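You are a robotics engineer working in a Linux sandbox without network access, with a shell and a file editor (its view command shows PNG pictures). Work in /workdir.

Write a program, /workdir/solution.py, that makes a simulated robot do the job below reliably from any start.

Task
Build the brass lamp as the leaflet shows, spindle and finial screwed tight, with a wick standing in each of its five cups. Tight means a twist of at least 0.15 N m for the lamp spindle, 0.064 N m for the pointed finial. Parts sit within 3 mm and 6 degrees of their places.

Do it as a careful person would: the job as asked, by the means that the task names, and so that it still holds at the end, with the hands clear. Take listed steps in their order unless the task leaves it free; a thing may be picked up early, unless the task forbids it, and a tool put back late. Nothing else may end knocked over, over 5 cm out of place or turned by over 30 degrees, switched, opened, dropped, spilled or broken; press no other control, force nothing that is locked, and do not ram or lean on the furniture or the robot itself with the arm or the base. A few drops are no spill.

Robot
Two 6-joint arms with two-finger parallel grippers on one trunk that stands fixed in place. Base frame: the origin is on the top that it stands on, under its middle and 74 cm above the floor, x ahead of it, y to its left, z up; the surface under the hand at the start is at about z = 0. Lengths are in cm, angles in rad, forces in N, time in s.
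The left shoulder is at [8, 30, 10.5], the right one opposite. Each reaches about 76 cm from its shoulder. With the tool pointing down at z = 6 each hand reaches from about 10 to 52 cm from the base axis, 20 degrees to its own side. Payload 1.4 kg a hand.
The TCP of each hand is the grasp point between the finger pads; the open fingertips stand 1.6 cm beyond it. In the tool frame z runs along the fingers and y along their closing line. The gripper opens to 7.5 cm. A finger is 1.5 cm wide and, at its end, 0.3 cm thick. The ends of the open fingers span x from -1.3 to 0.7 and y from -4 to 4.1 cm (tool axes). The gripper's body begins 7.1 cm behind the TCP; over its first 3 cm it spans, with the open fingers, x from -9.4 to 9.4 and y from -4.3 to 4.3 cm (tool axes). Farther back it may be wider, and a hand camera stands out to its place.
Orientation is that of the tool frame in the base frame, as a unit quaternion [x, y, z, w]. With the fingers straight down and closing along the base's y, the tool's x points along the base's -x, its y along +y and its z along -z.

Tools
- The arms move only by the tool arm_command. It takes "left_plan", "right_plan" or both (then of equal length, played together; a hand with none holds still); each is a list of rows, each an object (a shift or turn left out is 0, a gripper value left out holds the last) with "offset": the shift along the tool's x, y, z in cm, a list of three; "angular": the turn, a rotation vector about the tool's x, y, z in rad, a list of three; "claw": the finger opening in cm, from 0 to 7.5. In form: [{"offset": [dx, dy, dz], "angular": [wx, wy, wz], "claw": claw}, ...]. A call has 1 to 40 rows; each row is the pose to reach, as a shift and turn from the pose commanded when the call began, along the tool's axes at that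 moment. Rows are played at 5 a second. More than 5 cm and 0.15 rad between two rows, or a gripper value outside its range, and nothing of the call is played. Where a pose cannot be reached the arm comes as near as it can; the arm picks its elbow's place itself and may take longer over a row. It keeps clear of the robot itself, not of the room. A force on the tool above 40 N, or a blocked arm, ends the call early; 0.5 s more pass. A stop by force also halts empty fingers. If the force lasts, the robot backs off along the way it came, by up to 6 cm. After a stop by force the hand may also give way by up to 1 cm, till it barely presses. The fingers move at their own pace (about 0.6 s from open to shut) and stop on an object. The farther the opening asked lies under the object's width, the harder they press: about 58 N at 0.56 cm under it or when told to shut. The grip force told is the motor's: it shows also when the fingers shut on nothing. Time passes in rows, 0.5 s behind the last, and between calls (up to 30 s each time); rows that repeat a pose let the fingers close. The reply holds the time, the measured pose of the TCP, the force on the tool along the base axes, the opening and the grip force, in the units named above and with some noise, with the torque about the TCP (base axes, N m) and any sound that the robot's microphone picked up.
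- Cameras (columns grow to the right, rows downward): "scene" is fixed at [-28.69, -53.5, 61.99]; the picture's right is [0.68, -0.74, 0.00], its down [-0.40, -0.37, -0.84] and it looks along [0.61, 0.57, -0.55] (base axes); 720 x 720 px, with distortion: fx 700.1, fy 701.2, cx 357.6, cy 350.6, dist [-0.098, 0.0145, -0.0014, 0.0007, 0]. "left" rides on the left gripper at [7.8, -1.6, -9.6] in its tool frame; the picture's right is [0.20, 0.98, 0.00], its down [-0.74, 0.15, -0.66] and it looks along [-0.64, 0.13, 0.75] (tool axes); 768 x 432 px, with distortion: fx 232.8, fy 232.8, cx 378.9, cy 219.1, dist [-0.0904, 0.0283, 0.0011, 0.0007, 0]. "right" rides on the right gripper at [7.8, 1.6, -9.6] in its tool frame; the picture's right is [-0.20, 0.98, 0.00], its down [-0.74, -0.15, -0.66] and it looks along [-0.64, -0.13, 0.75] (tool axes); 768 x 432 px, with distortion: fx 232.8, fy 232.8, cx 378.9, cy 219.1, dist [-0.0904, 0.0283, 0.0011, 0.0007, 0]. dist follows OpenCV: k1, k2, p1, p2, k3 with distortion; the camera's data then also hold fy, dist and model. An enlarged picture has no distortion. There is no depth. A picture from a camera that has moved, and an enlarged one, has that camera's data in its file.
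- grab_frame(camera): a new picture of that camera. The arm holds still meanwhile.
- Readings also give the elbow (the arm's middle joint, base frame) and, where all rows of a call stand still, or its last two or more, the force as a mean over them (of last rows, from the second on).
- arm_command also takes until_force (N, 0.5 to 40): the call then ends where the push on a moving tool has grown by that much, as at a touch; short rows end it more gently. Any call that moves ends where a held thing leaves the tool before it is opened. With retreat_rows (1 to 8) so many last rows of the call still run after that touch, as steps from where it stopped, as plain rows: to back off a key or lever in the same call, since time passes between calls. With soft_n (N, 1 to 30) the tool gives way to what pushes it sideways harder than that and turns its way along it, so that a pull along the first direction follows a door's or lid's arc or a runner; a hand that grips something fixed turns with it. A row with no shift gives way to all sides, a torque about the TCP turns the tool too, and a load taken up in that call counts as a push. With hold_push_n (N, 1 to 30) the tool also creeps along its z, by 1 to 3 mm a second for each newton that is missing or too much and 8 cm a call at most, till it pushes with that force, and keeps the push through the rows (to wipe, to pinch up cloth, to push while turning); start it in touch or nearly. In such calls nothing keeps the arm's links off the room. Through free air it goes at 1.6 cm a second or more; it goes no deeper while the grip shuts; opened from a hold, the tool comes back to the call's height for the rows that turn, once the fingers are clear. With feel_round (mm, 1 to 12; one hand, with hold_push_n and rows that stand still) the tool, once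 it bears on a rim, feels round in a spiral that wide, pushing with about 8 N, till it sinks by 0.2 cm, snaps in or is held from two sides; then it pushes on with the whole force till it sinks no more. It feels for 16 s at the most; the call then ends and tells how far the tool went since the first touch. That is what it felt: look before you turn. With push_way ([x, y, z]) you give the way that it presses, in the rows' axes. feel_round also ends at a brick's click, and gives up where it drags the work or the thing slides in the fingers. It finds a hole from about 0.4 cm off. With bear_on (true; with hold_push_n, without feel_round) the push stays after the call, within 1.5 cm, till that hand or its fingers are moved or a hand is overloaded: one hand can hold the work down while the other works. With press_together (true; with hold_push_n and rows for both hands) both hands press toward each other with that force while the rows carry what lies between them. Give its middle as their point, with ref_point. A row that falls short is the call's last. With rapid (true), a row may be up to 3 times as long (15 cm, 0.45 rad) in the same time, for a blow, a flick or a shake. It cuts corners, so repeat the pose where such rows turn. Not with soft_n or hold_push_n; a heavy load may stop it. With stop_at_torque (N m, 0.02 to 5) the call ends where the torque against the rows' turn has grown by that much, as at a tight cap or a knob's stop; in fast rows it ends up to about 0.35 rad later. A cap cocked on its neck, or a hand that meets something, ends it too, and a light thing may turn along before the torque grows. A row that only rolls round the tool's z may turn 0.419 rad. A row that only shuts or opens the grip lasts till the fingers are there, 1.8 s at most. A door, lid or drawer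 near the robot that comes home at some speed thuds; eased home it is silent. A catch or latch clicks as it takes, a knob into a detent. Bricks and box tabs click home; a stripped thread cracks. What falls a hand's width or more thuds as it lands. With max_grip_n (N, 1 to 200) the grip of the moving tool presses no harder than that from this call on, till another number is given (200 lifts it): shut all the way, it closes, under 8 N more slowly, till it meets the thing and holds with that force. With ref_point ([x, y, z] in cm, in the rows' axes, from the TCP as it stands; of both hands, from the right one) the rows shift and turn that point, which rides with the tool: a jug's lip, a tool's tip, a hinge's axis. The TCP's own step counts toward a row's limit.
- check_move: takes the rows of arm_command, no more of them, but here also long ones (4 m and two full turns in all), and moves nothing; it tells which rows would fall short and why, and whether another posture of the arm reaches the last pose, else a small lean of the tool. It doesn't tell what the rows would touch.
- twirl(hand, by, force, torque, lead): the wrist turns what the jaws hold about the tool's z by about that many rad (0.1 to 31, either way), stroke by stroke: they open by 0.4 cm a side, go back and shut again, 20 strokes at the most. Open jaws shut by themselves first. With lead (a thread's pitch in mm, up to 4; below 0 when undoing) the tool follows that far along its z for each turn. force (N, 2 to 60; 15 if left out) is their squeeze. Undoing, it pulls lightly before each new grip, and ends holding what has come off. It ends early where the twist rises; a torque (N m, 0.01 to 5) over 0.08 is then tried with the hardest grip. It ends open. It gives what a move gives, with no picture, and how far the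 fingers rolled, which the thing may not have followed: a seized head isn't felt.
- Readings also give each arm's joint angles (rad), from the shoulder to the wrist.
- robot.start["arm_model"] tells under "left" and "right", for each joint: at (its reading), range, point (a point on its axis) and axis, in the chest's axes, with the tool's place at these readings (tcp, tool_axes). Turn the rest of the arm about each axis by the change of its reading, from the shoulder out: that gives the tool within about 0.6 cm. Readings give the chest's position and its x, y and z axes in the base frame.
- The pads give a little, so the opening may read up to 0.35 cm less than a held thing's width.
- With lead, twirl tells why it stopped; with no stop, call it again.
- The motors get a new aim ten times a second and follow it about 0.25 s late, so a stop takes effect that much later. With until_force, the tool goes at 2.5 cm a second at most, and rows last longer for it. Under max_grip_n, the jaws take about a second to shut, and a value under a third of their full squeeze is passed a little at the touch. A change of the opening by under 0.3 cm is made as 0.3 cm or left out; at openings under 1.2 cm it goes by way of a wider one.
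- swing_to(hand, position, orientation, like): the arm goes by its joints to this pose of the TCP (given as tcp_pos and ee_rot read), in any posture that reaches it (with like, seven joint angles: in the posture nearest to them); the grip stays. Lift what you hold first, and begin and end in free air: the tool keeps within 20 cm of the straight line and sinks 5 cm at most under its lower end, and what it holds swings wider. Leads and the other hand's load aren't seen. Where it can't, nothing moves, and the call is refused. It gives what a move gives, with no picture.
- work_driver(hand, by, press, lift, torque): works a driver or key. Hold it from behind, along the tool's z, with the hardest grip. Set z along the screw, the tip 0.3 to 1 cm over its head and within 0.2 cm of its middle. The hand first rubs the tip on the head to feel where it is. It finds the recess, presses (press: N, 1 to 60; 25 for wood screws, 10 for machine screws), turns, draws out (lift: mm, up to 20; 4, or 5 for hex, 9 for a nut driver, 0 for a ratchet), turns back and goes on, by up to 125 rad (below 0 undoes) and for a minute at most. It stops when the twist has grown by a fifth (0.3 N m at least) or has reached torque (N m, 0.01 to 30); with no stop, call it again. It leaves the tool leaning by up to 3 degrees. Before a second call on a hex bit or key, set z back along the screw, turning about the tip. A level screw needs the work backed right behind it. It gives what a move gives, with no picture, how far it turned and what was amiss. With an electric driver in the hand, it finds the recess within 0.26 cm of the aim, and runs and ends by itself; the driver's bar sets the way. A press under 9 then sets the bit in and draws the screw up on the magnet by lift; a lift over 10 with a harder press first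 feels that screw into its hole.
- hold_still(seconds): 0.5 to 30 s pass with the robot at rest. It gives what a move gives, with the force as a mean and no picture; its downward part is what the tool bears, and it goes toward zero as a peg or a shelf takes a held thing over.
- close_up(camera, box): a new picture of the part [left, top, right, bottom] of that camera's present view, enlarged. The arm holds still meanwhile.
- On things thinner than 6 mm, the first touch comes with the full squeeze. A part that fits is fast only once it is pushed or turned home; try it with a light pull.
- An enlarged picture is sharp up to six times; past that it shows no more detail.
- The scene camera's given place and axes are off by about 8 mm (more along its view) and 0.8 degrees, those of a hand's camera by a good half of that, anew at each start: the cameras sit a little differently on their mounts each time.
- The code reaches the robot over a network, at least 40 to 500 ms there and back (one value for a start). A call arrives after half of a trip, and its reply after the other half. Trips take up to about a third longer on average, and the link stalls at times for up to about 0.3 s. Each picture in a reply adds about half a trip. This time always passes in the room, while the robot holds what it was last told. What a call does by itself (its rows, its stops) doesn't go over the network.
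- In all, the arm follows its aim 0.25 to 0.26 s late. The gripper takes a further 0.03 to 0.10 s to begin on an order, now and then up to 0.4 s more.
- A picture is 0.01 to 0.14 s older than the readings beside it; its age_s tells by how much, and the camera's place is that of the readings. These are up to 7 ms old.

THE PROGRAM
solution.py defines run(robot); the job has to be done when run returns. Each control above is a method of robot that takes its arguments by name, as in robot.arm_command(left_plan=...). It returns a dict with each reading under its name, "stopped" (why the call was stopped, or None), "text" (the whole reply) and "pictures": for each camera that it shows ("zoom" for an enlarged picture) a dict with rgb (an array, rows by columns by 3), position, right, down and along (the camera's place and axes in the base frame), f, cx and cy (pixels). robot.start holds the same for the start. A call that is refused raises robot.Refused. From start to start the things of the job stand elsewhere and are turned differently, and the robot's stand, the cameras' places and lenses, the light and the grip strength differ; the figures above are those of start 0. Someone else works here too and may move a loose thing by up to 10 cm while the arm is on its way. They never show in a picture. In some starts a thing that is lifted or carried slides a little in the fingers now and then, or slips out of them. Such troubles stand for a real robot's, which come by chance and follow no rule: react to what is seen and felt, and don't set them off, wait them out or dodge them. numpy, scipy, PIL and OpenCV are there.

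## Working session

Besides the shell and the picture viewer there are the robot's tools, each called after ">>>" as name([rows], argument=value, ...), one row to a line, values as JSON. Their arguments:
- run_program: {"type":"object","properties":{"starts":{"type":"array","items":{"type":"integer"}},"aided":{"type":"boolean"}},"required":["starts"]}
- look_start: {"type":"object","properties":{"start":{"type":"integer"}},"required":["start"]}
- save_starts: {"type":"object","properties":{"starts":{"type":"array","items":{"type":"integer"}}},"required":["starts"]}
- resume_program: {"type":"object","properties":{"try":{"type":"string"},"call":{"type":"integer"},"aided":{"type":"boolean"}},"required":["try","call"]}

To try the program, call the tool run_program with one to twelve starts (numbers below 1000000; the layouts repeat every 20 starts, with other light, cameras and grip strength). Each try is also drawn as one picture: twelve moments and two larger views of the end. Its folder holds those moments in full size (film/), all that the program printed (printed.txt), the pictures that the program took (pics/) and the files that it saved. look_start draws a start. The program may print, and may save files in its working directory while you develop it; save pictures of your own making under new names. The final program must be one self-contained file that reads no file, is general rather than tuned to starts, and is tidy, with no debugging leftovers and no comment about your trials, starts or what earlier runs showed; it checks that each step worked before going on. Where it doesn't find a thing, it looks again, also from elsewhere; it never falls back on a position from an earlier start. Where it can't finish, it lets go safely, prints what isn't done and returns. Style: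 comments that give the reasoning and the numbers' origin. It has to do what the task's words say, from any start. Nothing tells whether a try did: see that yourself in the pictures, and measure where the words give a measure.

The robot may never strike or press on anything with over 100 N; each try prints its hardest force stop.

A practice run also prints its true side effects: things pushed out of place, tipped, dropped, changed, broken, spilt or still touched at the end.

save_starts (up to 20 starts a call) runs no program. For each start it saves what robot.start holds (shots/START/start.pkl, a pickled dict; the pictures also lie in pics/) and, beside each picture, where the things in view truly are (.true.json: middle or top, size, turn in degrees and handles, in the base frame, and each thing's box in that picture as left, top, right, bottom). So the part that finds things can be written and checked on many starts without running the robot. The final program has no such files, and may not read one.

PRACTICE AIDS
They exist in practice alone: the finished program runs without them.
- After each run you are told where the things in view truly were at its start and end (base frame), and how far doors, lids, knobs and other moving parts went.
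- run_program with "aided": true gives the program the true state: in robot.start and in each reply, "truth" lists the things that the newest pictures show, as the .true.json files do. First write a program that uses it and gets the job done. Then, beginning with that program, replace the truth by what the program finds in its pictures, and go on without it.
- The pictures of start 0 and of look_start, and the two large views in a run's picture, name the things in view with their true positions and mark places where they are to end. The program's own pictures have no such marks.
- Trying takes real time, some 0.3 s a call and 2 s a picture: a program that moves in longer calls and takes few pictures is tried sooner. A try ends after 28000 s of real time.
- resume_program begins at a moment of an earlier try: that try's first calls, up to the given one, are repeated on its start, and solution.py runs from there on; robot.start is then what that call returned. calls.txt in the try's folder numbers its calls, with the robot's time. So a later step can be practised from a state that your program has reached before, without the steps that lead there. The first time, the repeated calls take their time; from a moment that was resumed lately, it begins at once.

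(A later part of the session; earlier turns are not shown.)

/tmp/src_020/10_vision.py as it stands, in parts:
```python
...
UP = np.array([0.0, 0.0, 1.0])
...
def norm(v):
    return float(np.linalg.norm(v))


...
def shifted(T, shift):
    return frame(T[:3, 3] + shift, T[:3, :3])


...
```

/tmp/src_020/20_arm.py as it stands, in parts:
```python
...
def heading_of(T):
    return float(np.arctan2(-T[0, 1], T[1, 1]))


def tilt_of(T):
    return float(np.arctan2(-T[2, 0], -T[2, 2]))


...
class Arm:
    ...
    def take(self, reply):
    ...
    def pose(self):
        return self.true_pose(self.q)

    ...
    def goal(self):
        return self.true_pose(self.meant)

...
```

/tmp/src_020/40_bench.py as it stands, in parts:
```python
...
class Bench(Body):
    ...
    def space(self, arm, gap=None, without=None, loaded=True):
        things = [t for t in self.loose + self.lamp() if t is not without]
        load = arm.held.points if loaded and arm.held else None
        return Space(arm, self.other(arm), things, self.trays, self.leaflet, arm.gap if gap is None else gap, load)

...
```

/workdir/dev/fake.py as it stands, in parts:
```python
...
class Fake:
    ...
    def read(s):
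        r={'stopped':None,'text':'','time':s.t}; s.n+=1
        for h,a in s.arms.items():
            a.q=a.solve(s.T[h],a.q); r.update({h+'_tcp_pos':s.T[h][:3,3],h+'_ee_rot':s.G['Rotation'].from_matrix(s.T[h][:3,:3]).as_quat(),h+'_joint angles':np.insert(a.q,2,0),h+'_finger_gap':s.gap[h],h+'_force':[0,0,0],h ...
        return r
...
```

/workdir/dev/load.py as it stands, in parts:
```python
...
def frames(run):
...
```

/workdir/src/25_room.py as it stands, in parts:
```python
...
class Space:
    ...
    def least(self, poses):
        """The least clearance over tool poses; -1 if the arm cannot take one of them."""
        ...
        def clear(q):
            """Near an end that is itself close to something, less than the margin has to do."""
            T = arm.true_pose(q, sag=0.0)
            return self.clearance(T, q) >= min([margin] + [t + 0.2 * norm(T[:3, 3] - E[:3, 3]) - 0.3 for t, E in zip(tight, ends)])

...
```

```bash
cd /workdir; cat src/70_job.py; cat dev/logger.py dev/mk.sh
```

```text
# --------------------------------------------------------------------------- the job
class Thread:
    """A screwed part: the top of the stud that it goes on, how far over its seat it stands when the
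    thread begins, the pitch, the twist asked for, and the grip for tightening."""

    def __init__(self, top, run, pitch, twist, grip):
        self.top, self.run, self.pitch, self.twist, self.grip = top, run, pitch, twist, grip


# The pads slip at about 0.0095 N m for each newton of grip, which guards the threads. The whole lamp
# turns on the table from about 0.35 N m on.
THREADS = {SPINDLE: Thread(ROD_TOP, 0.75, 0.125, 0.15, 38.0), FINIAL: Thread(21.3, 0.6, 0.1, 0.064, 20.0)}
RUNNING_GRIP, SNUG = 13.0, 0.07  # N, and the N m that tell that a part has met its seat


class Job(Eyes):
    def __init__(self, robot):
        super().__init__(robot)
        self.to_do, self.part = list(ALL_PARTS), None

    def entry(self, part):
        """The point, in the foot's frame, where a part's underside first meets the lamp."""
        if part.shape is WICK:
            return part.place + (CUP_RIM - CUP_FLOOR) * UP
        return (THREADS[part.shape].top if part.shape in THREADS else ROD_TOP) * UP

    def marks(self, part):
        """The things of the lamp that a part is aimed by."""
        if part.shape is WICK:
            return [t for t in self.lamp() if t.shape is OIL_DISH]
        return self.lamp()[-1:] if part.shape is FINIAL else self.lamp()[1:2]

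    def poses_at_lamp(self, part, hold, heading, slant):
        """The poses that a hand needs room for to put a part on the lamp."""
        entry = apply(self.foot, self.entry(part))
        swings = [carrying(hold, entry, heading + turn) for turn in (0.9, -0.9) if part.shape in THREADS]
        return swings + [carrying(hold, place, heading, slant) for place in (apply(self.foot, part.place), entry + 3.0 * UP)]

    def fetch(self, part):
        """Picks up a loose thing for a place on the lamp, such that it can be brought there. Gives the arm."""
        kind, goal = part.shape, apply(self.foot, self.entry(part))
        # The farther the hand leans, the lower it can go before its body meets the rod's top.
        best_tilt = (0.8 if part.place[2] < 6 or kind in THREADS else 0.6) - 0.2 * abs(self.whim)
        tilts = {arm: self.tilts_for(arm, kind, goal) for arm in (self.left, self.right)}
        for _ in range(6):
            things = sorted((t for t in self.loose if t.shape is kind), key=lambda t: norm(t.place[:2] - goal[:2]))
            if not things:
                raise Trouble("the %s is not found" % kind.name)
            for wider, choice, thing in itertools.product((1.6, 1.0), (0, 1), (t for t in things if t.upright)):
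                arm = self.arms_for(thing.place)[choice]
                if choice and norm(thing.place - self.other(arm).base) < 15:  # right under the other arm
                    continue
                grasps = self.grasps(arm, thing, tilts[arm], kind.width + wider, lambda G: -1.5 * abs(tilt_of(G) - best_tilt))
                if grasps:
                    hold = inverse(grasps[0]) @ thing.pose
                    stance = self.stance(arm, kind, hold, goal, 0.0) or (arm.bearing(goal), 0.0)
                    self.attempt(self.watch, arm, [grasps[0], shifted(grasps[0], HOVER * UP)] + self.poses_at_lamp(part, hold, *stance))
                    self.pick(arm, thing, grasps, kind.width + wider)
                    return arm
            # Both arms reach the table before the lamp.
            self.rearrange(things[0], things[0].place if tilts[self.arms_for(things[0].place)[0]] else self.foot[:3, 3] - [13, 0, 0])
        raise Trouble("there is no way to take the %s" % kind.name)

    def bring(self, arm, part):
        """Carries the held thing to 3 cm over where it enters. Gives the hand's stance there."""
        entry = apply(self.foot, self.entry(part))
        # A wick that is let go leaning by a few degrees rights itself.
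        stance = self.stance(arm, part.shape, arm.held.pose, entry, 0.3, (0.0, 0.06, 0.12) if part.shape is WICK else (0.0, 0.03))
        if stance is None:
            raise Trouble("the %s cannot be brought to its place as it is held" % part.shape.name)
        self.travel(arm, carrying(arm.held.pose, entry + 3.0 * UP, *stance))
        self.watch(arm, self.poses_at_lamp(part, arm.held.pose, *stance))
        self.check_hold(arm)
        return stance

    def line_up(self, arm, part, stance):
        """Brings the held thing to 4 mm over where it enters. Gives that point in the arm's own measure."""
        entry = self.entry(part)
        self.correct(arm, carrying(arm.held.pose, apply(self.foot, entry) + 1.2 * UP, *stance))
        top = self.aim(arm, entry, self.marks(part))
        self.correct(arm, carrying(arm.held.pose, top + 0.6 * UP, *stance))
        for _ in range(2):
            self.trim(arm, arm.held.place, top + 0.4 * UP)
            top = self.aim(arm, entry, self.marks(part))
            self.note("off", apply(arm.pose, arm.held.place) - top, lean(arm.pose @ arm.held.pose))
            if norm((apply(arm.pose, arm.held.place) - top)[:2]) < 0.17:
                break
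        return top

    def lower(self, arm, place, make_up=0.0):
        self.steer(arm, arm.held.place, line(apply(arm.goal, arm.held.place), place), make_up)

    def enter(self, arm, part, top):
        """Gets the held part's hole half a centimetre down over the rod or stud. Tells whether it is there.

        The hole is found from 1.5 mm off only, so the hand feels round in a spiral, 2.5 mm too low for
        a part that has not found it; the arm's springiness makes that a push of about 4 N."""
        rows = np.arange(26)
        radius, depth = np.interp(rows, [1, 16, 21, 25], [0, 0.22, 0.22, 0]), np.interp(rows, [0, 3, 18, 25], [0.0, 0.2, 0.3, 0.5])
        spiral = top + np.c_[radius * np.cos(rows * np.pi / 4), radius * np.sin(rows * np.pi / 4), -depth]
        self.steer(arm, arm.held.place, line(apply(arm.goal, arm.held.place), top + 0.15 * UP) + list(spiral), 0.35)
        top[:2] = self.aim(arm, self.entry(part), self.marks(part))[:2]  # the top itself is hidden now
        off = apply(arm.pose, arm.held.place) - top
        self.note("spiral", off, lean(arm.pose @ arm.held.pose), arm.force)
        return norm(off[:2]) < 0.15 and off[2] < -0.2 and lean(arm.pose @ arm.held.pose) < 6

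    def stack(self, arm, part, stance, top):
        """Slides a part down the rod, as far as the hand has room; it slides the rest by itself."""
        if not self.enter(arm, part, top):
            return False
        self.lower(arm, top - 1.1 * UP)
        if self.check_hold(arm) > 0.35:  # something pushes it back into the fingers
            return False

        def at(z):
            return carrying(arm.held.pose, np.r_[top[:2], z], *stance)
        space, low = self.space(arm, part.shape.width + 1.6, loaded=False), part.place[2] + top[2] - ROD_TOP + 0.15
        while space.least([at(low)]) < 0.5 and low < top[2] - 1.2:
            low += 0.2
        self.attempt(lambda: self.move(arm, at(low), speed=4.0, until_force=12.0))
        self.note("low", low - part.place[2], apply(arm.pose, arm.held.place) - apply(arm.goal, arm.held.place), arm.force)
        pose = arm.pose @ arm.held.pose
        if part.shape is OIL_DISH:  # the lamp's frame turns with the only part that is not round
            self.foot = frame(self.foot[:3, 3], rot(np.arctan2(pose[1, 0], pose[0, 0]) * UP))
        return pose[2, 3] < top[2] - 0.8

    def start_thread(self, arm, part, stance, top):
        """Sets a part on its stud, and makes the first turn under a light push so that the thread catches."""
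        thread = THREADS[part.shape]
        if not self.enter(arm, part, top):
            return False
        self.lower(arm, top - (thread.top - part.place[2] - thread.run + 0.4) * UP)
        seat = self.aim(arm, part.place, self.lamp()[-1:])
        off = apply(arm.pose, arm.held.place) - seat
        self.note("entered", off)
        if off[2] > thread.run + 0.15 or norm(off[:2]) > 0.22:
            return False
        space = self.space(arm, loaded=False)
        turns = [turned(arm.goal, -angle * UP, top) for angle in np.arange(0.1, 0.85, 0.1)]
        turns = list(itertools.takewhile(lambda T: space.least([T]) > 0.25, turns))
        if turns:
            self.attempt(self.move, arm, *turns)
        return True

    def stand_wick(self, arm, part, stance, top):
        """The fingertips do not fit into a cup beside the wick, so they stop just over its rim."""
        room = apply(arm.pose, FINGERTIP)[:, 2].min() - apply(arm.pose, arm.held.place)[2]
        depth = min(room, CUP_RIM - CUP_FLOOR) - 0.08
        self.lower(arm, top - depth * UP, 0.35)
        off = apply(arm.pose, arm.held.place) - self.aim(arm, self.entry(part), self.marks(part))
        self.note("wick", off, depth)
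        return norm(off[:2]) < 0.23 and off[2] < 0.25 - depth

    def lift_off(self, arm, top):
        """Takes the held part straight up, to 1.5 cm over a point."""
        self.withdraw(arm, max(top[2] + 1.5 - apply(arm.goal, arm.held.place)[2], 0.1) * UP)

    def put_on(self, part):
        arm = self.worker = self.fetch(part)
        stance = self.bring(arm, part)
        fit_in = self.stand_wick if part.shape is WICK else self.start_thread if part.shape in THREADS else self.stack
        for _ in range(5):
            top = self.line_up(arm, part, stance)
            if fit_in(arm, part, stance, top):
                break
            self.note("BLOCKED", part.shape.name)
            self.lift_off(arm, top)
            self.check_hold(arm)
        else:
            raise Trouble("the %s does not go into its place" % part.shape.name)
        self.let_go(arm, 1.0 if part.shape is WICK else 1.4)
        self.built.append(part)
        self.retreat(arm)

    def locate(self, part, heights=(0.0,), turned_by=(0.0,)):
        """Looks for a part of the lamp, from other places too if need be; see inspect."""
        arms = [self.worker] + [arm for arm in [self.other(self.worker)] if arm.watching and part.place[2] > 13]
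        for look in range(3):
            if look:
                arms = [(self.worker, self.other(self.worker))[look - 1]]
                self.view_lamp(arms[0], part)
            for above in heights:
                found = self.inspect(arms, part, above, turned_by)
                self.note("seated", part.shape.name, found)
                if found and found[1][2] < max(heights) + 0.3 and norm(found[1][:2]) < (0.4 if part.shape is WICK else 0.3) and found[2] < 6:
                    return found
        raise Gone(part)

    def sweep(self, arm, kind, place, tilt):
        """The headings between which the hand can swing round a part on the lamp, the higher first."""
        space, middle, ends = self.own_space(arm, kind.width + 1.2), arm.bearing(place), []
        for way in (1, -1):
            turn = 0.0
            while turn < 1.1 and space.least([grip_pose(kind, place + z * UP, middle + way * (turn + 0.1), tilt) for z in (0.25, 0.9)]) > 0.3:
                turn += 0.05
            ends.append(middle + way * turn)
        return ends

    def stroke(self, arm, kind, place, tilt, headings, grip, twist, advance):
        """Grips at the first heading and swings round the part's axis toward the second, so that the part
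        turns clockwise, and lets go. Tells whether the turn was ended by a twist of the given size."""
        def arc(first, last, drop):
            # A short swing is made as slowly as 20 rows make it, so that it stops close to the twist asked.
            return [grip_pose(kind, place - w * drop * UP, first + w * (last - first), tilt) for w in np.linspace(0, 1, 21)[1:]]
        back = arc(headings[0] + wrap(heading_of(arm.goal) - headings[0]), headings[0], 0.0)
        arm.bias = np.zeros(6)
        self.move(arm, *back)
        self.trim(arm, PAD, apply(back[-1], PAD), 0.18)
        self.jaws(arm, 0.0, grip)
        try:
            if abs(arm.gap - kind.width) > 0.5:
                raise Trouble("the %s is not between the fingers" % kind.name)
            self.play(arm, self.postures(arm, arc(*headings, advance)), stop_at_torque=twist)
        except Stopped as stop:
            if "torque" not in str(stop):
                raise
            return True
        finally:
            self.note("stroke", grip, np.degrees(wrap(headings[0] - heading_of(arm.pose))), arm.pose[:3, 3] - back[-1][:3, 3], arm.force, arm.torque[2], arm.gap)
            self.jaws(arm, kind.width + 1.1)
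        return False

    def straddle(self, arm, part, gap):
        """Puts the open fingers on both sides of a part that stands gap over its seat. Gives the seat
        in the arm's own measure, the tilt at which the hand swings widest, and the ends of that swing."""
        kind, seat = part.shape, apply(self.foot, part.place)
        tilt = max(np.radians([38, 42, 46, 50, 54]), key=lambda tilt: -np.diff(self.sweep(arm, kind, seat, tilt))[0] - abs(tilt - 0.8))
        high, low = self.sweep(arm, kind, seat, tilt)
        middle = (high + low) / 2
        self.note("sweep", np.degrees([tilt, high, low]))
        self.watch(arm, [grip_pose(kind, seat, heading, tilt) for heading in (high, low, middle)])
        self.jaws(arm, kind.width + 1.6, 200)
        self.travel(arm, grip_pose(kind, seat + (gap + 1.0) * UP - 3.5 * flat(middle), middle, tilt))
        for back in (1.0, 0.0):
            found = self.inspect([arm, self.other(arm)], part, gap)
            if found is None:
                raise Trouble("the %s is not seen on its thread" % kind.name)
            self.correct(arm, grip_pose(kind, found[0] - back * flat(middle), middle, tilt))
        return found[0] - gap * UP, tilt, high, low

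    def screw(self, part):
        """Screws a part that stands on its stud down, and tightens it. The wrist cannot point straight down
        at this height, so the leaning hand swings round the part, stroke by stroke."""
        arm, kind, thread = self.worker, part.shape, THREADS[part.shape]
        gap = max(self.locate(part, (thread.run, thread.run / 2, 0.0))[1][2], 0.0)
        seat, tilt, high, low = self.straddle(arm, part, gap)
        advance = thread.pitch * (high - low) / (2 * np.pi)
        for _ in range(12):
            was_down, snug = gap < 0.1, False
            for _ in range(6):
                push = 0.2 if gap > thread.run - 0.05 else 0.0  # till the thread has caught
                snug = self.stroke(arm, kind, seat + gap * UP, tilt, (high, low), RUNNING_GRIP, SNUG, advance + push)
                if snug:
                    break
                gap = max(gap - advance, 0.0)
            found = self.inspect([self.other(arm)], part, gap)
            self.note("gap", gap, found)
            gap = gap if found is None else max(found[1][2], 0.0)
            if gap < 0.15 and (snug or was_down):
                break
        else:
            raise Trouble("the %s does not run down its thread" % kind.name)
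        # Three strokes running have to meet half as much again as the twist asked for.
        middle, met = (high + low) / 2, 0
        for _ in range(12):
            met = met + 1 if self.stroke(arm, kind, seat, tilt, (middle + 0.25, middle - 0.25), thread.grip, 1.5 * thread.twist, 0.02) else 0
            if met == 3:
                self.note("tight", kind.name)
                return self.retreat(arm)
        raise Trouble("the %s does not get tight" % kind.name)

    def free_hands(self, part):
        """After a trouble: empties the hands safely and takes them clear. Gives where a part was lost, if one was."""
        lost_at = None
        for arm in sorted((self.left, self.right), key=lambda arm: arm.held is None):
            if arm.held:
                place, entry = apply(arm.pose, arm.held.place), apply(self.foot, self.entry(part))
                at_entry = arm.held.shape is part.shape and norm((place - entry)[:2]) < 1.5 and place[2] < entry[2] + 1.5
                if self.lost(arm):
                    if at_entry:
                        self.built.append(part)  # it may well be in its place; the next look tells
                    lost_at = place
                    self.let_go(arm)
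                    self.retreat(arm)
                    continue
                if at_entry:
                    self.lift_off(arm, entry)
                self.retreat(arm)
                self.set_down(arm, arm.base + 28 * flat(0.0))
            elif self.space(arm).least([arm.goal]) < 1.5:
                self.jaws(arm, min(arm.gap + 1.0, 7.5))
                self.retreat(arm)
        return lost_at

    def recover(self, trouble, part):
        """Gets back to empty hands and a known room."""
        hint = None
        if isinstance(trouble, Gone):
            hint = apply(self.foot, part.place) if trouble.thing is part else trouble.thing.place
        lost_at = self.free_hands(part)
        if isinstance(trouble, Gone):
            (self.built if trouble.thing is part else self.loose).remove(trouble.thing)
        if isinstance(trouble, LampGone):
            self.find_lamp()
        self.search(hint if lost_at is None else lost_at)

    def mount(self, part):
        """Gets a part into its place on the lamp and makes sure of it, through whatever troubles come."""
        self.part, self.whim, trouble = part, 0.0, None
        for _ in range(10):
            try:
                if trouble:
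                    self.recover(trouble, part)
                if part not in self.built:
                    self.put_on(part)
                if part.shape in THREADS:
                    self.screw(part)
                # Tightening may have turned the dish; it looks the same every 72 degrees.
                return self.locate(part, turned_by=np.radians([0, -24, 24]) if part.shape in THREADS else (0.0,))
            except Trouble as new:
                self.note("TROUBLE", new)
                trouble, self.whim = new, self.chance.uniform(-0.6, 0.6)
        raise trouble

    def build(self):
        self.survey()
        self.attempt(self.search)
        self.note("SURVEYED", len(self.loose))
        for kind in STACK + [SPINDLE, FINIAL]:
            self.mount(Thing(kind, frame(self.seat() * UP)))
            self.to_do.remove(kind)
        floor = next(t for t in self.built if t.shape is OIL_DISH).place[2] + CUP_FLOOR
        # The farthest cup comes first, so that no hand has to reach over a wick.
        wicks = [Thing(WICK, frame([*cup, floor])) for cup in sorted(CUPS, key=lambda cup: -norm(apply(self.foot, [*cup, 0]) - self.right.base))]
        for wick in wicks:
            self.mount(wick)
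            self.to_do.remove(WICK)
        for wick in wicks[:-1]:  # a later one may have upset an earlier one
            self.to_do.append(WICK)
            self.mount(wick)
            self.to_do.remove(WICK)
        self.note("DONE")

    def leave(self):
        """Empties the hands, if need be, and takes them clear of the lamp."""
        for _ in range(3):
            if self.leaflet is not None and (self.part is None or self.attempt(self.free_hands, self.part)) \
                    and all([self.attempt(self.park, arm) for arm in (self.right, self.left)]):
                return


def run(robot):
    job = Job(robot)
    try:
        job.build()
    except Trouble as trouble:
        print("Stopped, because %s. Not in place: %s." % (trouble, ", ".join(kind.name for kind in job.to_do)))
    finally:
        job.leave()
import pickle as _pk, time as _time, traceback as _tb
np.set_printoptions(precision=2,suppress=True,linewidth=250)
LOG=[]; NOTES=[]; _T0=_time.time()
_call=Body.call
def _now():
    for l in LOG[::-1]:
        if 'time' in l[2]: return l[2]['time']
    return 0
STATES={}
def _state(j):
    th=lambda t:t and (t.shape.name,t.pose.copy())
    return dict(arms={a.side:dict(errors=a.errors,meant=a.meant,aim=a.aim,bias=a.bias,watching=a.watching,held=th(a.held)) for a in(j.left,j.right)},
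        foot=j.foot,leaflet=j.leaflet,trays=[t.pose for t in j.trays],loose=[th(t) for t in j.loose],built=[th(t) for t in j.built],worker=j.worker and j.worker.side)
#end state
def _resume(robot,start,s):
    class P:
        Refused=robot.Refused
        def __getattr__(self,n): return getattr(robot,n)
    p=P(); p.start=start
    for c,q in start['pictures'].items(): q['rgb']=np.zeros((432,768,3),np.uint8)
    j=Job(p); K={k.name:k for k in ALL_PARTS}; th=lambda t:t and Thing(K[t[0]],t[1])
    for a in(j.left,j.right):
        a.__dict__.update(s['arms'][a.side]); a.held=th(a.held)
    j.foot,j.leaflet=s['foot'],s['leaflet']; j.trays=[Thing(TRAY,T) for T in s['trays']]; j.loose=[th(t) for t in s['loose']]; j.built=[th(t) for t in s['built']]
    j.worker=s['worker'] and getattr(j,s['worker'])
    j.call('hold_still',seconds=0.5)
    return j
def _logged(self,name,**k):
    STATES[len(LOG)]=_state(self)
    r=_call(self,name,**k)
    LOG.append((name,k,{a:b for a,b in r.items() if a!='pictures'},{c:{a:b for a,b in p.items() if a!='rgb'} for c,p in r.get('pictures',{}).items()}))
    if r['stopped'] and 'torque' not in r['stopped']: _note(self,'STOP',name,r['stopped'][:90])
    for line in r['text'].split('\n'):
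        if 'heard' in line: _note(self,'HEARD',line)
    return r
Body.call=_logged
def _note(self,*w):
    s='%d %.0fs '%(len(LOG),_now())+' '.join('%.2f'%x if isinstance(x,(float,np.floating)) else str(x) for x in w); NOTES.append(s)
    with open('notes.txt','a') as f: f.write(s+'\n')
    if w[0].isupper() and w[0]!='SURVEYED': print(s[:150])
Body.note=_note
def _drawn(self,sights,poses):
    ims={}
    for (v,s),C in zip(sights,poses):
        im=ims.setdefault(id(v),v.rgb[:,:,::-1].astype(np.uint8).copy())
        p,n=outline(s,C,v,120)
        if len(p):
            for u in v.pixels(flatten(apply(C,p))): cv2.circle(im,tuple((u*16).astype(int).tolist()),12,(0,255,0),-1,cv2.LINE_AA,4)
    cv2.imwrite('fit_%04d.jpg'%len(LOG),np.hstack([i[::-1,::-1] for i in ims.values()]))
Body.drawn=_drawn
def _shown(self,views,things):
    ims=[]
    for v in views:
        im=v.rgb[:,:,::-1].astype(np.uint8).copy()
        for t in things:
            C=inverse(v.pose)@t.pose; p,n=outline(t.shape,C,v,80)
            if len(p):
                for u in v.pixels(flatten(apply(C,p))): cv2.circle(im,tuple((u*16).astype(int).tolist()),12,(0,255,0),-1,cv2.LINE_AA,4)
        ims.append(im[::-1,::-1])
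    ims=ims[:len(ims)//2*2]
    cv2.imwrite('round_%04d.jpg'%len(LOG),np.vstack([np.hstack(ims[::2]),np.hstack(ims[1::2])]))
Body.shown=_shown
_run=run
def run(robot):
    try: _run(robot)
    except Exception: print(_tb.format_exc()[-700:])
    finally:
        print('calls',len(LOG),'sim %.0f real %.0f cpu %.0f'%(_now(),_time.time()-_T0,_time.process_time()))
        _pk.dump(LOG,open('log.pkl','wb')); _pk.dump(STATES,open('states.pkl','wb'))
        _pk.dump({k:(v if k!='pictures' else {c:{a:b for a,b in p.items() if a!='rgb'} for c,p in v.items()}) for k,v in robot.start.items()},open('start.pkl','wb'))
#!/bin/bash
cd /workdir; cat src/*.py "$@" dev/logger.py > solution.py; python3 -c "import ast;ast.parse(open('solution.py').read())"
```

```bash
cd /workdir; grep -n "oil dish" runs/020_start35/notes.txt | head -3; awk '$1>=335 && $1<=400' runs/020_start35/notes.txt | cut -c1-230 | head -60
```

```text
111:323 717s grasp five-cup oil dish [-12.45  34.  ]
112:324 717s near five-cup oil dish 55 0.93
120:325 717s place five-cup oil dish [ 0.06  0.03 -0.05 -0.  ] [0.94] [154]
336 740s hold five-cup oil dish [-0.01  0.    0.    0.   -0.   -0.   -0.  ] [0.96] [136] 2.09
339 744s lamp five-cup oil dish [ 0.01  0.   -0.   -0.    0.    0.   -0.   -0.29  0.12  0.12 -0.06 -0.26  0.17  0.13] [0.97 1.   0.81 0.75] [124   5 142 103]
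344 752s lamp five-cup oil dish [ 0.    0.   -0.   -0.    0.    0.   -0.   -0.05  0.11  0.08  0.07 -0.26  0.19  0.1 ] [0.96 0.85 0.84 0.75] [125  20 144 102]
344 752s off [ 0.06 -0.11  0.65] 0.26
347 761s lamp five-cup oil dish [-0.01 -0.    0.    0.   -0.   -0.    0.   -0.08  0.11  0.    0.   -0.19  0.13  0.04] [0.97 0.79 0.84 0.72] [124  27 145  75]
347 761s spiral [0.55 0.34 0.  ] 0.30 [ 0.8 -0.3  1.3]
347 761s BLOCKED five-cup oil dish
349 764s hold five-cup oil dish [-0. -0.  0.  0. -0. -0. -0.] [0.96] [130] 2.09
352 767s lamp five-cup oil dish [ 0.01  0.   -0.   -0.    0.01  0.   -0.   -0.05  0.03  0.16  0.01 -0.23  0.16  0.13] [0.98 0.7  0.8  0.69] [125  20 144 105]
357 775s lamp five-cup oil dish [-0.   -0.   -0.   -0.   -0.    0.    0.    0.09 -0.05  0.1  -0.08 -0.16  0.16  0.07] [0.95 0.86 0.83 0.66] [125  32 142 104]
357 775s off [0.04 0.03 0.67] 0.15
360 784s lamp five-cup oil dish [-0.01 -0.    0.01  0.   -0.   -0.   -0.   -0.05  0.04 -0.    0.06 -0.2   0.18  0.03] [0.96 0.73 0.84 0.75] [124  25 145  72]
360 784s spiral [ 0.44  0.29 -0.05] 0.38 [-0.7 -0.8  2.7]
360 784s BLOCKED five-cup oil dish
362 789s hold five-cup oil dish [-0.  0.  0. -0. -0.  0.  0.] [0.96] [128] 2.09
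365 792s lamp five-cup oil dish [ 0.01  0.   -0.    0.    0.   -0.   -0.   -0.21  0.28  0.19 -0.1  -0.15  0.08  0.11] [0.98 1.   0.81 0.65] [124   6 145 115]
370 800s lamp five-cup oil dish [ 0.01 -0.   -0.   -0.    0.    0.   -0.   -0.02  0.07  0.    0.05 -0.14  0.16  0.18] [0.97 0.31 0.84 0.56] [124  25 144  95]
370 800s off [-0.04 -0.05  0.53] 0.75
373 810s lamp five-cup oil dish [-0.02 -0.    0.01  0.   -0.01 -0.    0.    0.01 -0.02 -0.   -0.01 -0.2   0.16  0.  ] [0.96 0.63 0.84 0.68] [124  25 142  71]
373 810s spiral [0.4  0.33 0.05] 0.27 [-0.8 -1.2  1.9]
373 810s BLOCKED five-cup oil dish
375 814s hold five-cup oil dish [-0.  0. -0. -0.  0.  0. -0.] [0.96] [128] 2.09
378 816s lamp five-cup oil dish [ 0.01  0.   -0.   -0.    0.    0.    0.    0.09 -0.12  0.16  0.04 -0.12  0.04  0.07] [0.96 0.91 0.82 0.6 ] [126  33 142 115]
383 824s lamp five-cup oil dish [-0.01 -0.    0.   -0.   -0.    0.   -0.   -0.08  0.14  0.   -0.08 -0.2   0.2   0.1 ] [0.97 0.77 0.83 0.61] [125  27 145  98]
383 824s off [-0.01 -0.06  0.64] 0.41
386 834s lamp five-cup oil dish [-0.01 -0.    0.01 -0.   -0.    0.    0.   -0.01 -0.02  0.   -0.02 -0.2   0.19  0.03] [0.96 0.67 0.84 0.66] [124  25 143  70]
386 834s spiral [0.5  0.35 0.05] 0.29 [-0.8 -1.   3.8]
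386 834s BLOCKED five-cup oil dish
388 838s hold five-cup oil dish [ 0.01  0.   -0.01  0.    0.   -0.   -0.  ] [0.97] [129] 2.09
391 841s lamp five-cup oil dish [ 0.01 -0.   -0.01 -0.    0.    0.    0.    0.01  0.01  0.24  0.1  -0.17  0.19  0.17] [0.94 0.71 0.82 0.6 ] [125  26 144 104]
396 849s lamp five-cup oil dish [-0.01 -0.    0.    0.   -0.   -0.   -0.   -0.03  0.04 -0.   -0.   -0.2   0.25  0.15] [0.98 0.73 0.84 0.53] [125  30 143  99]
396 849s off [-0.02 -0.01  0.67] 0.33
399 858s lamp five-cup oil dish [-0.   -0.    0.    0.   -0.   -0.    0.    0.03 -0.06  0.    0.07 -0.17  0.17  0.03] [0.95 0.69 0.86 0.64] [125  28 142  69]
399 858s spiral [0.47 0.48 0.05] 0.28 [-0.5  0.2  2.1]
399 858s BLOCKED five-cup oil dish
```

```bash
cd /workdir; cat dev/mont.py dev/tr.py dev/lg.py; ls runs/020_start35/ | grep fit_03 | tr '\n' ' '; python3 dev/mont.py 1 1500 runs/020_start35/fit_0344.jpg runs/020_start35/fit_0347.jpg runs/020_start35/fit_0360.jpg
```

```text
import sys,cv2,numpy as np
def mont(ims,cols,w=None,out='/tmp/m.png'):
    ims=[cv2.imread(i) if isinstance(i,str) else i for i in ims]
    if w: ims=[cv2.resize(i,(w,int(i.shape[0]*w/i.shape[1])),interpolation=cv2.INTER_AREA) for i in ims]
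    H=max(i.shape[0] for i in ims); W=max(i.shape[1] for i in ims)
    rows=(len(ims)+cols-1)//cols; M=np.zeros((rows*H,cols*W,3),np.uint8)
    for k,i in enumerate(ims): M[k//cols*H:k//cols*H+i.shape[0],k%cols*W:k%cols*W+i.shape[1]]=i
    cv2.imwrite(out,M)
if __name__=='__main__': mont(sys.argv[3:],int(sys.argv[1]),int(sys.argv[2]))
import pickle,sys,numpy as np
run,name=sys.argv[1],sys.argv[2]; a,b=map(int,sys.argv[3:5]) if len(sys.argv)>3 else (0,9999)
L=pickle.load(open(f'/workdir/runs/{run}/log.pkl','rb')); last=None
for i,l in enumerate(L[a:b],a+1):
    t=[(u['centre'],u['yaw'],u['tilt']) for u in l[2].get('truth') or [] if name in u['name']]
    if t and t!=last: print(i,l[0],l[2].get('time'),t,l[2].get('left_tcp_pos'),l[2].get('left_finger_gap'),l[2].get('right_tcp_pos'),l[2].get('right_finger_gap')); last=t
import pickle,sys,numpy as np
np.set_printoptions(precision=2,suppress=True,linewidth=220)
L=pickle.load(open(f'/workdir/runs/{sys.argv[1]}/log.pkl','rb'))
for i in range(int(sys.argv[2])-1,min(int(sys.argv[3]),len(L))):
    n,k,r,p=L[i]; h='left' if 'left_plan' in k or k.get('camera')=='left' else 'right'
    rows=k.get(h+'_plan',[])
    print(i+1,n,h,len(rows),{a:b for a,b in k.items() if 'plan' not in a and a!='camera'},r.get('time'),r.get(h+'_tcp_pos'),r.get(h+'_joint angles'),r.get(h+'_force'),r.get(h+'_finger_gap'))
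    if len(sys.argv)>4: print('    ',' | '.join(l for l in r['text'].split('\n') if not l.startswith(('left_','right_','time','chest','truth')))[:int(sys.argv[4])])
fit_0301.jpg fit_0306.jpg fit_0309.jpg fit_0311.jpg fit_0316.jpg fit_0333.jpg fit_0336.jpg fit_0339.jpg fit_0344.jpg fit_0347.jpg fit_0349.jpg fit_0352.jpg fit_0357.jpg fit_0360.jpg fit_0362.jpg fit_0365.jpg fit_0370.jpg fit_0373.jpg fit_0375.jpg fit_0378.jpg fit_0383.jpg fit_0386.jpg fit_0388.jpg fit_0391.jpg fit_0396.jpg fit_0399.jpg 
```

View /tmp/m.png

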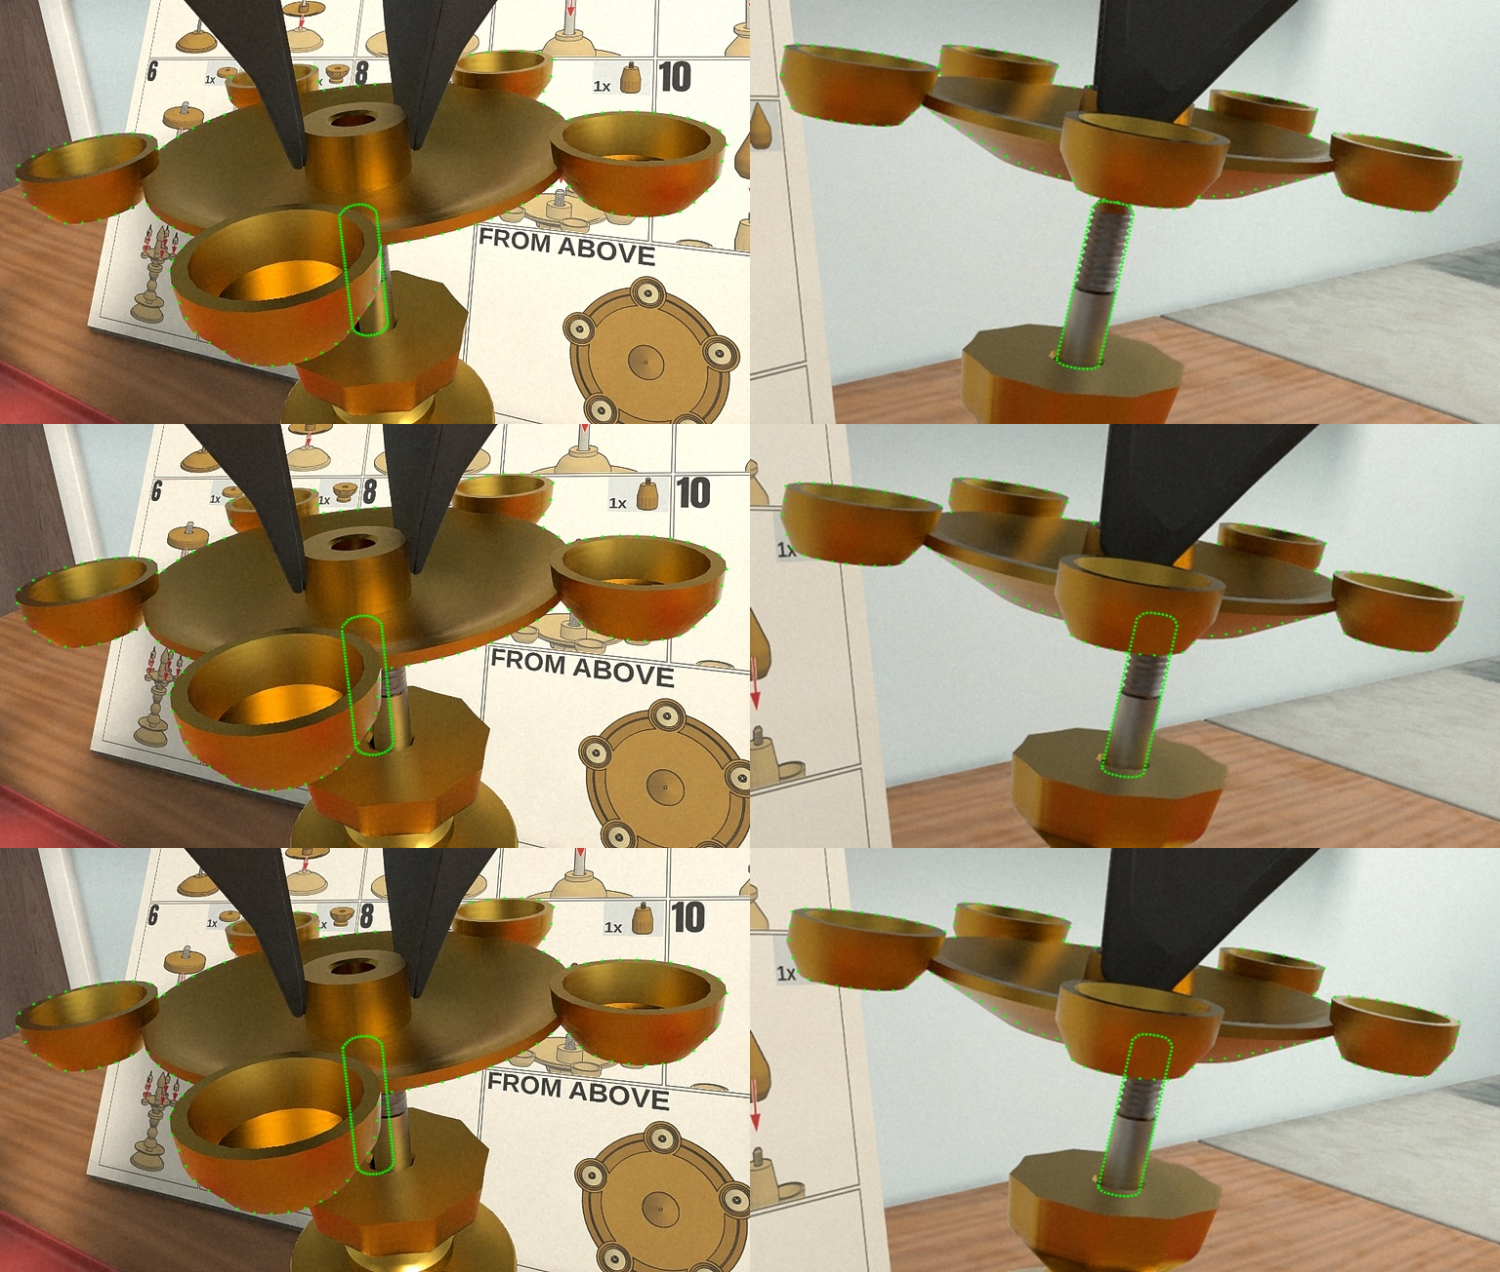

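```bash
cd /workdir; cat dev/state.py dev/env.py; ls runs/020_start35/pics | sed -n '100,106p'; python3 dev/tr.py 020_start35 "oil" 342 350 | cut -c1-150; python3 dev/tr.py 020_start35 "foot" 342 350 | cut -c1-150
```

```text
# python3 dev/state.py run : replays an old run and writes states.pkl (call -> state)
import sys,os,pickle,cv2,numpy as np
sys.path.insert(0,'/workdir/dev'); import load
run=sys.argv[1]; d=f'/workdir/runs/{run}'
log=pickle.load(open(d+'/log.pkl','rb')); files=[f['file'] for f in load.frames(run)]
class R:
    class Refused(Exception): pass
    def __init__(s):
        s.start=pickle.load(open(d+'/start.pkl','rb')); s.i=0; s.k=0
        for c,p in s.start['pictures'].items(): p['rgb']=cv2.imread(f'{d}/pics/000_{c}.png')[:,:,::-1]
    def __getattr__(s,name):
        def f(**k):
            n,_,r,p=log[s.i]; assert n==name,(s.i,n,name); s.i+=1; r=dict(r); r['pictures']={}
            for c,q in p.items(): r['pictures'][c]=dict(q,rgb=cv2.imread(files[s.k])[:,:,::-1]); s.k+=1
            return r
        return f
os.makedirs('/tmp/rp',exist_ok=True); os.chdir('/tmp/rp')
G={}; exec(open(d+'/solution.py').read(),G); rob=R(); S={}
src=open('/workdir/dev/logger.py').read(); exec(src[src.index('def _state'):src.index('#end state')],G)
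C=G['Body'].call
def call(self,name,**k):
    S[rob.i]=G['_state'](self); return C(self,name,**k)
G['Body'].call=call; G['Body'].drawn=G['Body'].shown=lambda *a:0
G['run'](rob); print(run,rob.i,len(log)); pickle.dump(S,open(d+'/states.pkl','wb'))
import glob,sys
for _f in sorted(glob.glob('/workdir/src/*.py')): exec(compile(open(_f).read(),_f,'exec'))
np.set_printoptions(precision=3,suppress=True,linewidth=170)
103_zoom.png
1042_right.json
1042_right.png
1043_zoom.json
1043_zoom.png
1045_zoom.json
1045_zoom.png
343 close_up None [([37.2, -3.0, 19.7], -34.0, 0)] None None None None
345 arm_command 760.6 [([37.6, -2.4, 19.1], -33.0, 0)] [27.8, 6.88, 25.21] 7.45 [36.88, -3.14, 20.57] 2.09
348 arm_command 764.5 [([37.4, -2.5, 20.8], -33.0, 1)] [27.8, 6.88, 25.21] 7.45 [36.71, -3.27, 22.34] 2.09
350 arm_command 767.2 [([36.8, -3.0, 19.7], -34.0, 1)] [27.8, 6.88, 25.21] 7.45 [36.07, -3.67, 21.29] 2.09
343 close_up None [([37.0, -3.4, 9.2], -95.0, 0)] None None None None
```

```bash
cd /workdir; awk '$1>=725 && $1<=775' runs/020_start30/notes.txt | grep -v near | cut -c1-200; python3 dev/lg.py 020_start30 750 757 200 | cut -c1-330
```

```text
725 1817s lamp pointed finial [ 0.04 -0.11 -0.06  0.01  0.01  0.06 -0.08 -0.39 -0.04  0.    0.    0.  ] [0.97 0.   1.  ] [86  0 51]
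725 1817s gap 0.01 (array([28.42,  6.54, 19.96]), array([ 0.04, -0.11, -0.05]), 0.5718641791857676)
728 1825s stroke 20.00 2.92 [-0.14  0.04  0.06] [-0.3  0.1 -0.2] 0.04 2.44
733 1835s stroke 20.00 1.97 [ 0.02  0.02 -0.09] [-2.3 -0.4  0.4] -0.14 2.45
738 1844s stroke 20.00 0.98 [-0.01 -0.1  -0.25] [-1.1 -1.5  0.2] -0.15 2.45
739 1846s tight pointed finial
742 1849s lamp pointed finial [ 0.01 -0.    0.02 -0.02  0.   -0.03 -0.02 -0.05  0.02 -0.04 -0.01  0.38] [0.95 0.   1.   1.   0.   1.  ] [103   0  53 103   0  51]
742 1849s seated pointed finial (array([28.31,  6.61, 20.38]), array([ 0.01, -0.  ,  0.02]), 1.195012287453419)
742 1849s watch
749 1869s grasp ghee wick [22.91 42.  ]
751 1869s place ghee wick [0.26 0.27 0.09 0.02] [0.87] [135]
753 1874s place ghee wick [-0.23  0.19 -0.47 -0.09] [0.81] [136]
754 1877s STOP arm_command stopped in row 5 (left hand): the force on the tool passed its limit at 42 N (the readings
754 1877s TROUBLE stopped in row 5 (left hand): the force on the tool passed its limit at 42 N (the readings are from after the stop); the commanded pose is now the measured one
760 1889s grasp ghee wick [35.28 42.  ]
762 1889s place ghee wick [ 0.27 -0.1   0.35  0.03] [0.87] [134]
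764 1894s place ghee wick [-0.11 -0.09  0.13 -0.  ] [0.86] [135]
770 1908s hold ghee wick [ 0.05  0.03 -0.05 -0.01 -0.11  0.01  0.01] [0.96] [94] 1.51
773 1915s hold ghee wick [ 0.    0.   -0.01 -0.01 -0.02 -0.    0.06] [0.93] [94] 1.51
750 grab_frame left 0 {} None None None None None
     taken
751 close_up left 0 {'box': [324, 64, 466, 144]} None None None None None
     5.00 times; it has an f, cx and cy of its own
752 arm_command left 10 {} 1874.5 [26.14, -3.05, 7.57] [1.319, 0.473, 0.0, 1.583, 1.175, 2.548, 1.648] [-16.4, -12.1, 27.9] 3.16
     left joints allow a turn about the tool's z of: [3.84, -0.175]
753 close_up left 0 {'box': [299, 59, 474, 157]} None None None None None
     4.09 times; it has an f, cx and cy of its own
754 arm_command left 11 {} 1877.4 [26.79, -3.47, 6.83] [1.316, 0.489, 0.0, 1.602, 1.122, 2.576, 1.67] [0.6, -0.5, -1.0] 3.23
     left joints allow a turn about the tool's z of: [3.84, -0.349] | stops so far: 1, the hardest at 42 N | stopped in row 5 (left hand): the force on the tool passed its limit at 42 N (the readings are f
755 arm_command left 2 {} 1878.9 [26.85, -3.47, 6.96] [1.318, 0.489, 0.0, 1.6, 1.124, 2.583, 1.667] [-0.5, 1.0, -1.6] 4.22
     left joints allow a turn about the tool's z of: [3.84, -0.349] | stops so far: 1, the hardest at 42 N
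756 arm_command left 10 {} 1882.0 [22.78, -4.8, 8.37] [1.433, 0.539, 0.0, 1.482, 1.358, 2.583, 1.859] [0.0, -0.5, 0.9] 4.22
     left joints allow a turn about the tool's z of: [4.014, -0.175] | stops so far: 1, the hardest at 42 N
757 arm_command left 2 {'max_grip_n': 200} 1885.1 [22.75, -4.82, 8.34] [1.435, 0.541, 0.0, 1.482, 1.358, 2.583, 1.859] [0.6, 1.9, 0.3] 3.23
     left joints allow a turn about the tool's z of: [4.014, -0.175] | stops so far: 1, the hardest at 42 N
```

```bash
cd /workdir; cat dev/load.py; cat > dev/off.py <<'E'
# offline harness: job at a call of a run, with the logged replies
import sys,os,pickle,cv2,numpy as np,glob
sys.path.insert(0,'/workdir/dev'); import load
G={}
def build(src='/workdir/src'):
    G.clear()
    for f in sorted(glob.glob(src+'/*.py')): exec(compile(open(f).read(),f,'exec'),G)
    G['Body'].note=G['Body'].drawn=G['Body'].shown=lambda *a:0
    return G
np.set_printoptions(precision=2,suppress=True,linewidth=200)
_c={}
def data(run):
    if run not in _c:
        d=f'/workdir/runs/{run}'; _c.clear()
        _c[run]=[pickle.load(open(f'{d}/{n}.pkl','rb')) for n in('log','states','start')]+[[f['file'] for f in load.frames(run)]]
    return _c[run]
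def job_at(run,call):
    """the job as it was just before call number call+1 (1-based)"""
    log,S,start,files=data(run)
    class R:
        class Refused(Exception): pass
        def __init__(s):
            s.start=start; s.i=call
            for c,p in start['pictures'].items(): p['rgb']=np.zeros((432,768,3),np.uint8)
        def __getattr__(s,name):
            def f(**k):
                n,_,r,p=log[s.i]; assert n==name,(s.i,n,name); kk=sum(len(l[3]) for l in log[:s.i]); s.i+=1; r=dict(r); r['pictures']={}
                for c,q in p.items(): r['pictures'][c]=dict(q,rgb=cv2.imread(files[kk])[:,:,::-1]); kk+=1
                return r
            return f
    j=G['Job'](R()); s=S[call]; K={k.name:k for k in G['ALL_PARTS']}; th=lambda t:t and G['Thing'](K[t[0]],t[1].copy())
    last=next(l[2] for l in log[:call][::-1] if 'left_tcp_pos' in l[2])
    for a in(j.left,j.right):
        a.__dict__.update(s['arms'][a.side]); a.held=th(a.held); a.take(last)
    j.foot,j.leaflet=s['foot'],s['leaflet']; j.trays=[G['Thing'](G['TRAY'],T) for T in s['trays']]; j.loose=[th(t) for t in s['loose']]; j.built=[th(t) for t in s['built']]
    j.worker=s['worker'] and getattr(j,s['worker'])
    return j
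def truth(run,call,name):
    log=data(run)[0]
    for l in log[:call][::-1]:
        t=[u for u in l[2].get('truth') or [] if name in u['name']]
        if t: return t
E
cat > /tmp/a.py <<'E'
import sys; sys.path.insert(0,'/workdir/dev'); from off import *
globals().update(build())
run='020_start30'
for c in (749,752,754):
    j=job_at(run,c); a=j.left
    print(c,a.pose[:3,3],a.goal[:3,3],np.degrees([heading_of(a.pose),tilt_of(a.pose)]),j.foot[:3,3],[t.place for t in j.loose])
    th=min(j.loose,key=lambda t:norm(t.place-a.goal[:3,3]))
    sp=j.space(a,without=th)
    print([round(sp.least([shifted(a.goal,z*UP)]),2) for z in np.arange(-5,3,.5)])
print([t['centre'] for t in truth(run,750,'wick')], truth(run,750,'foot')[0]['centre'],truth(run,760,'foot')[0]['centre'])
E
python3 /tmp/a.py
```

```text
import pickle,glob,json,numpy as np,cv2
from scipy.spatial.transform import Rotation as Rot
np.set_printoptions(precision=3,suppress=True,linewidth=170)
def frames(run):
    log=pickle.load(open(f'/workdir/runs/{run}/log.pkl','rb'))
    files=[f for f in sorted(glob.glob(f'/workdir/runs/{run}/pics/*.png'),key=lambda f:int(f.split('/')[-1].split('_')[0])) if '/000_' not in f]
    out=[];last=None;k=0
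    for name,args,r,pics in log:
        if 'left_tcp_pos' in r: last=r
        for c,p in pics.items():
            out.append(dict(file=files[k],cam=args.get('camera'),pic=p,read=last,zoom=c=='zoom',truth=r.get('truth'))); k+=1
    assert k==len(files),(k,len(files))
    return out
def camR(p): 
    R=np.array([p['right'],p['down'],p['along']]).T
    u,_,v=np.linalg.svd(R); return u@v
def undist(p,uv):
    K=np.array([[p['f'],0,p['cx']],[0,p.get('fy',p['f']),p['cy']],[0,0,1.]])
    return cv2.undistortPointsIter(np.asarray(uv,float).reshape(-1,1,2),K,np.array(p.get('dist',np.zeros(5)),float),None,None,(3,30,1e-9)).reshape(-1,2)
749 [24.21 -3.45  7.82] [23.77 -3.43  7.58] [23.09 42.41] [28.3  6.6  0. ] [array([ 23.46, -13.15,   0.4 ]), array([ 23.02, -18.13,   0.4 ]), array([ 22.58, -23.16,   0.4 ]), array([24.34, -3.21,  0.4 ]), array([23.89, -8.18,  0.4 ])]
[0.74, 1.08, 1.02, 0.74, 0.58, 0.55, 0.55, 0.56, 0.7, 0.93, 0.93, 0.93, 1.01, 1.3, 1.34, 1.35]
752 [25.52 -2.31  6.54] [24.03 -3.17  3.87] [18.5  51.94] [28.3  6.6  0. ] [array([ 23.46, -13.15,   0.4 ]), array([ 23.02, -18.13,   0.4 ]), array([ 22.58, -23.16,   0.4 ]), array([24.6 , -2.94,  0.49]), array([23.89, -8.18,  0.4 ])]
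[-2.57, -2.07, -1.57, -1.07, -0.57, -0.07, 0.03, 0.52, 0.76, 0.94, 0.58, 0.32, 0.21, 0.21, 0.21, 0.31]
754 [26.22 -2.72  5.76] [26.22 -2.72  5.76] [19.27 53.53] [28.3  6.6  0. ] [array([ 23.46, -13.15,   0.4 ]), array([ 23.02, -18.13,   0.4 ]), array([ 22.58, -23.16,   0.4 ]), array([24.36, -2.75,  0.02]), array([23.89, -8.18,  0.4 ])]
[-2.53, -2.03, -1.53, -1.03, -0.53, -0.03, 0.47, 0.17, 0.03, 0.03, 0.03, 0.12, 0.4, 0.64, 0.64, 0.76]
[[24.9, -2.8, 1.9], [24.5, -7.8, 1.9], [24.0, -12.7, 1.9], [23.6, -17.7, 1.9], [23.2, -22.7, 1.9]] [28.7, 7.0, 9.2] [28.8, 7.0, 9.2]
```

```bash
cd /workdir; for r in 34 38; do ls runs/020_start$r | tr '\n' ' '; echo; tail -n 3 runs/020_start$r/calls.txt | cut -c1-200; tail -n 3 runs/020_start$r/notes.txt | cut -c1-200; cat runs/020_start$r/printed.txt | tail -n 5; done; grep -h "STOP" runs/017*/notes.txt runs/020*/notes.txt | cut -c1-140; cat dev/t14.py; dmesg 2>/dev/null | grep -i -E "oom|killed" | tail -5
```

```text
calls.txt film film.png notes.txt pics printed.txt solution.py 
105 154.2 s grab_frame
106 154.6 s close_up
107 157.0 s check_move
36 36s spots [([28.6, 42.5], 4.8), ([29.1, -18.8], 4.1), ([18.2, 36.2], 2.3), ([18.2, 28.1], 2.0), ([26.5, 32.9], 1.8), ([30.6, 27.2], 1.4), ([32.8, -4.9], 1.1), ([17.8, 45.0], 0.9), ([26.2, -4.7], 0.
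calls.txt film film.png notes.txt pics printed.txt solution.py 
95 145.9 s arm_command
96 146.1 s grab_frame
97 146.4 s close_up
36 40s spots [([36.5, 43.6], 4.8), ([34.9, -18.5], 4.2), ([25.8, 37.7], 2.5), ([25.5, 29.5], 2.0), ([34.3, 34.1], 1.7), ([38.2, 28.5], 1.6), ([26.0, 46.0], 1.3), ([39.6, -4.4], 1.1), ([40.9, -18.4], 1
177 331s STOP arm_command stopped in row 3 (left hand): the force on the tool passed its limit at 54 N (the readings
266 451s STOP arm_command stopped in row 4 (left hand): the force on the tool changed by as much as was asked; the c
375 629s STOP arm_command stopped in row 4 (left hand): the force on the tool changed by as much as was asked; the c
115 199s STOP arm_command stopped in row 7 (left hand): the force on the tool passed its limit at 52 N (the readings
95 244s STOP arm_command stopped in row 4 (right hand): the held thing left the tool; the commanded pose is now the
754 1877s STOP arm_command stopped in row 5 (left hand): the force on the tool passed its limit at 42 N (the readings
exec(open('/workdir/dev/t10.py').read().split("if __name__")[0])
Survey.note=lambda *a:None
for n in sys.argv[1:]:
    t=time.time(); r,b,V,H=prep(n); b.adjust(V,(5,4,3)); print(n,'%.0fs'%(time.time()-t),len(b.loose),compare(b,r.truth),flush=True)
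```

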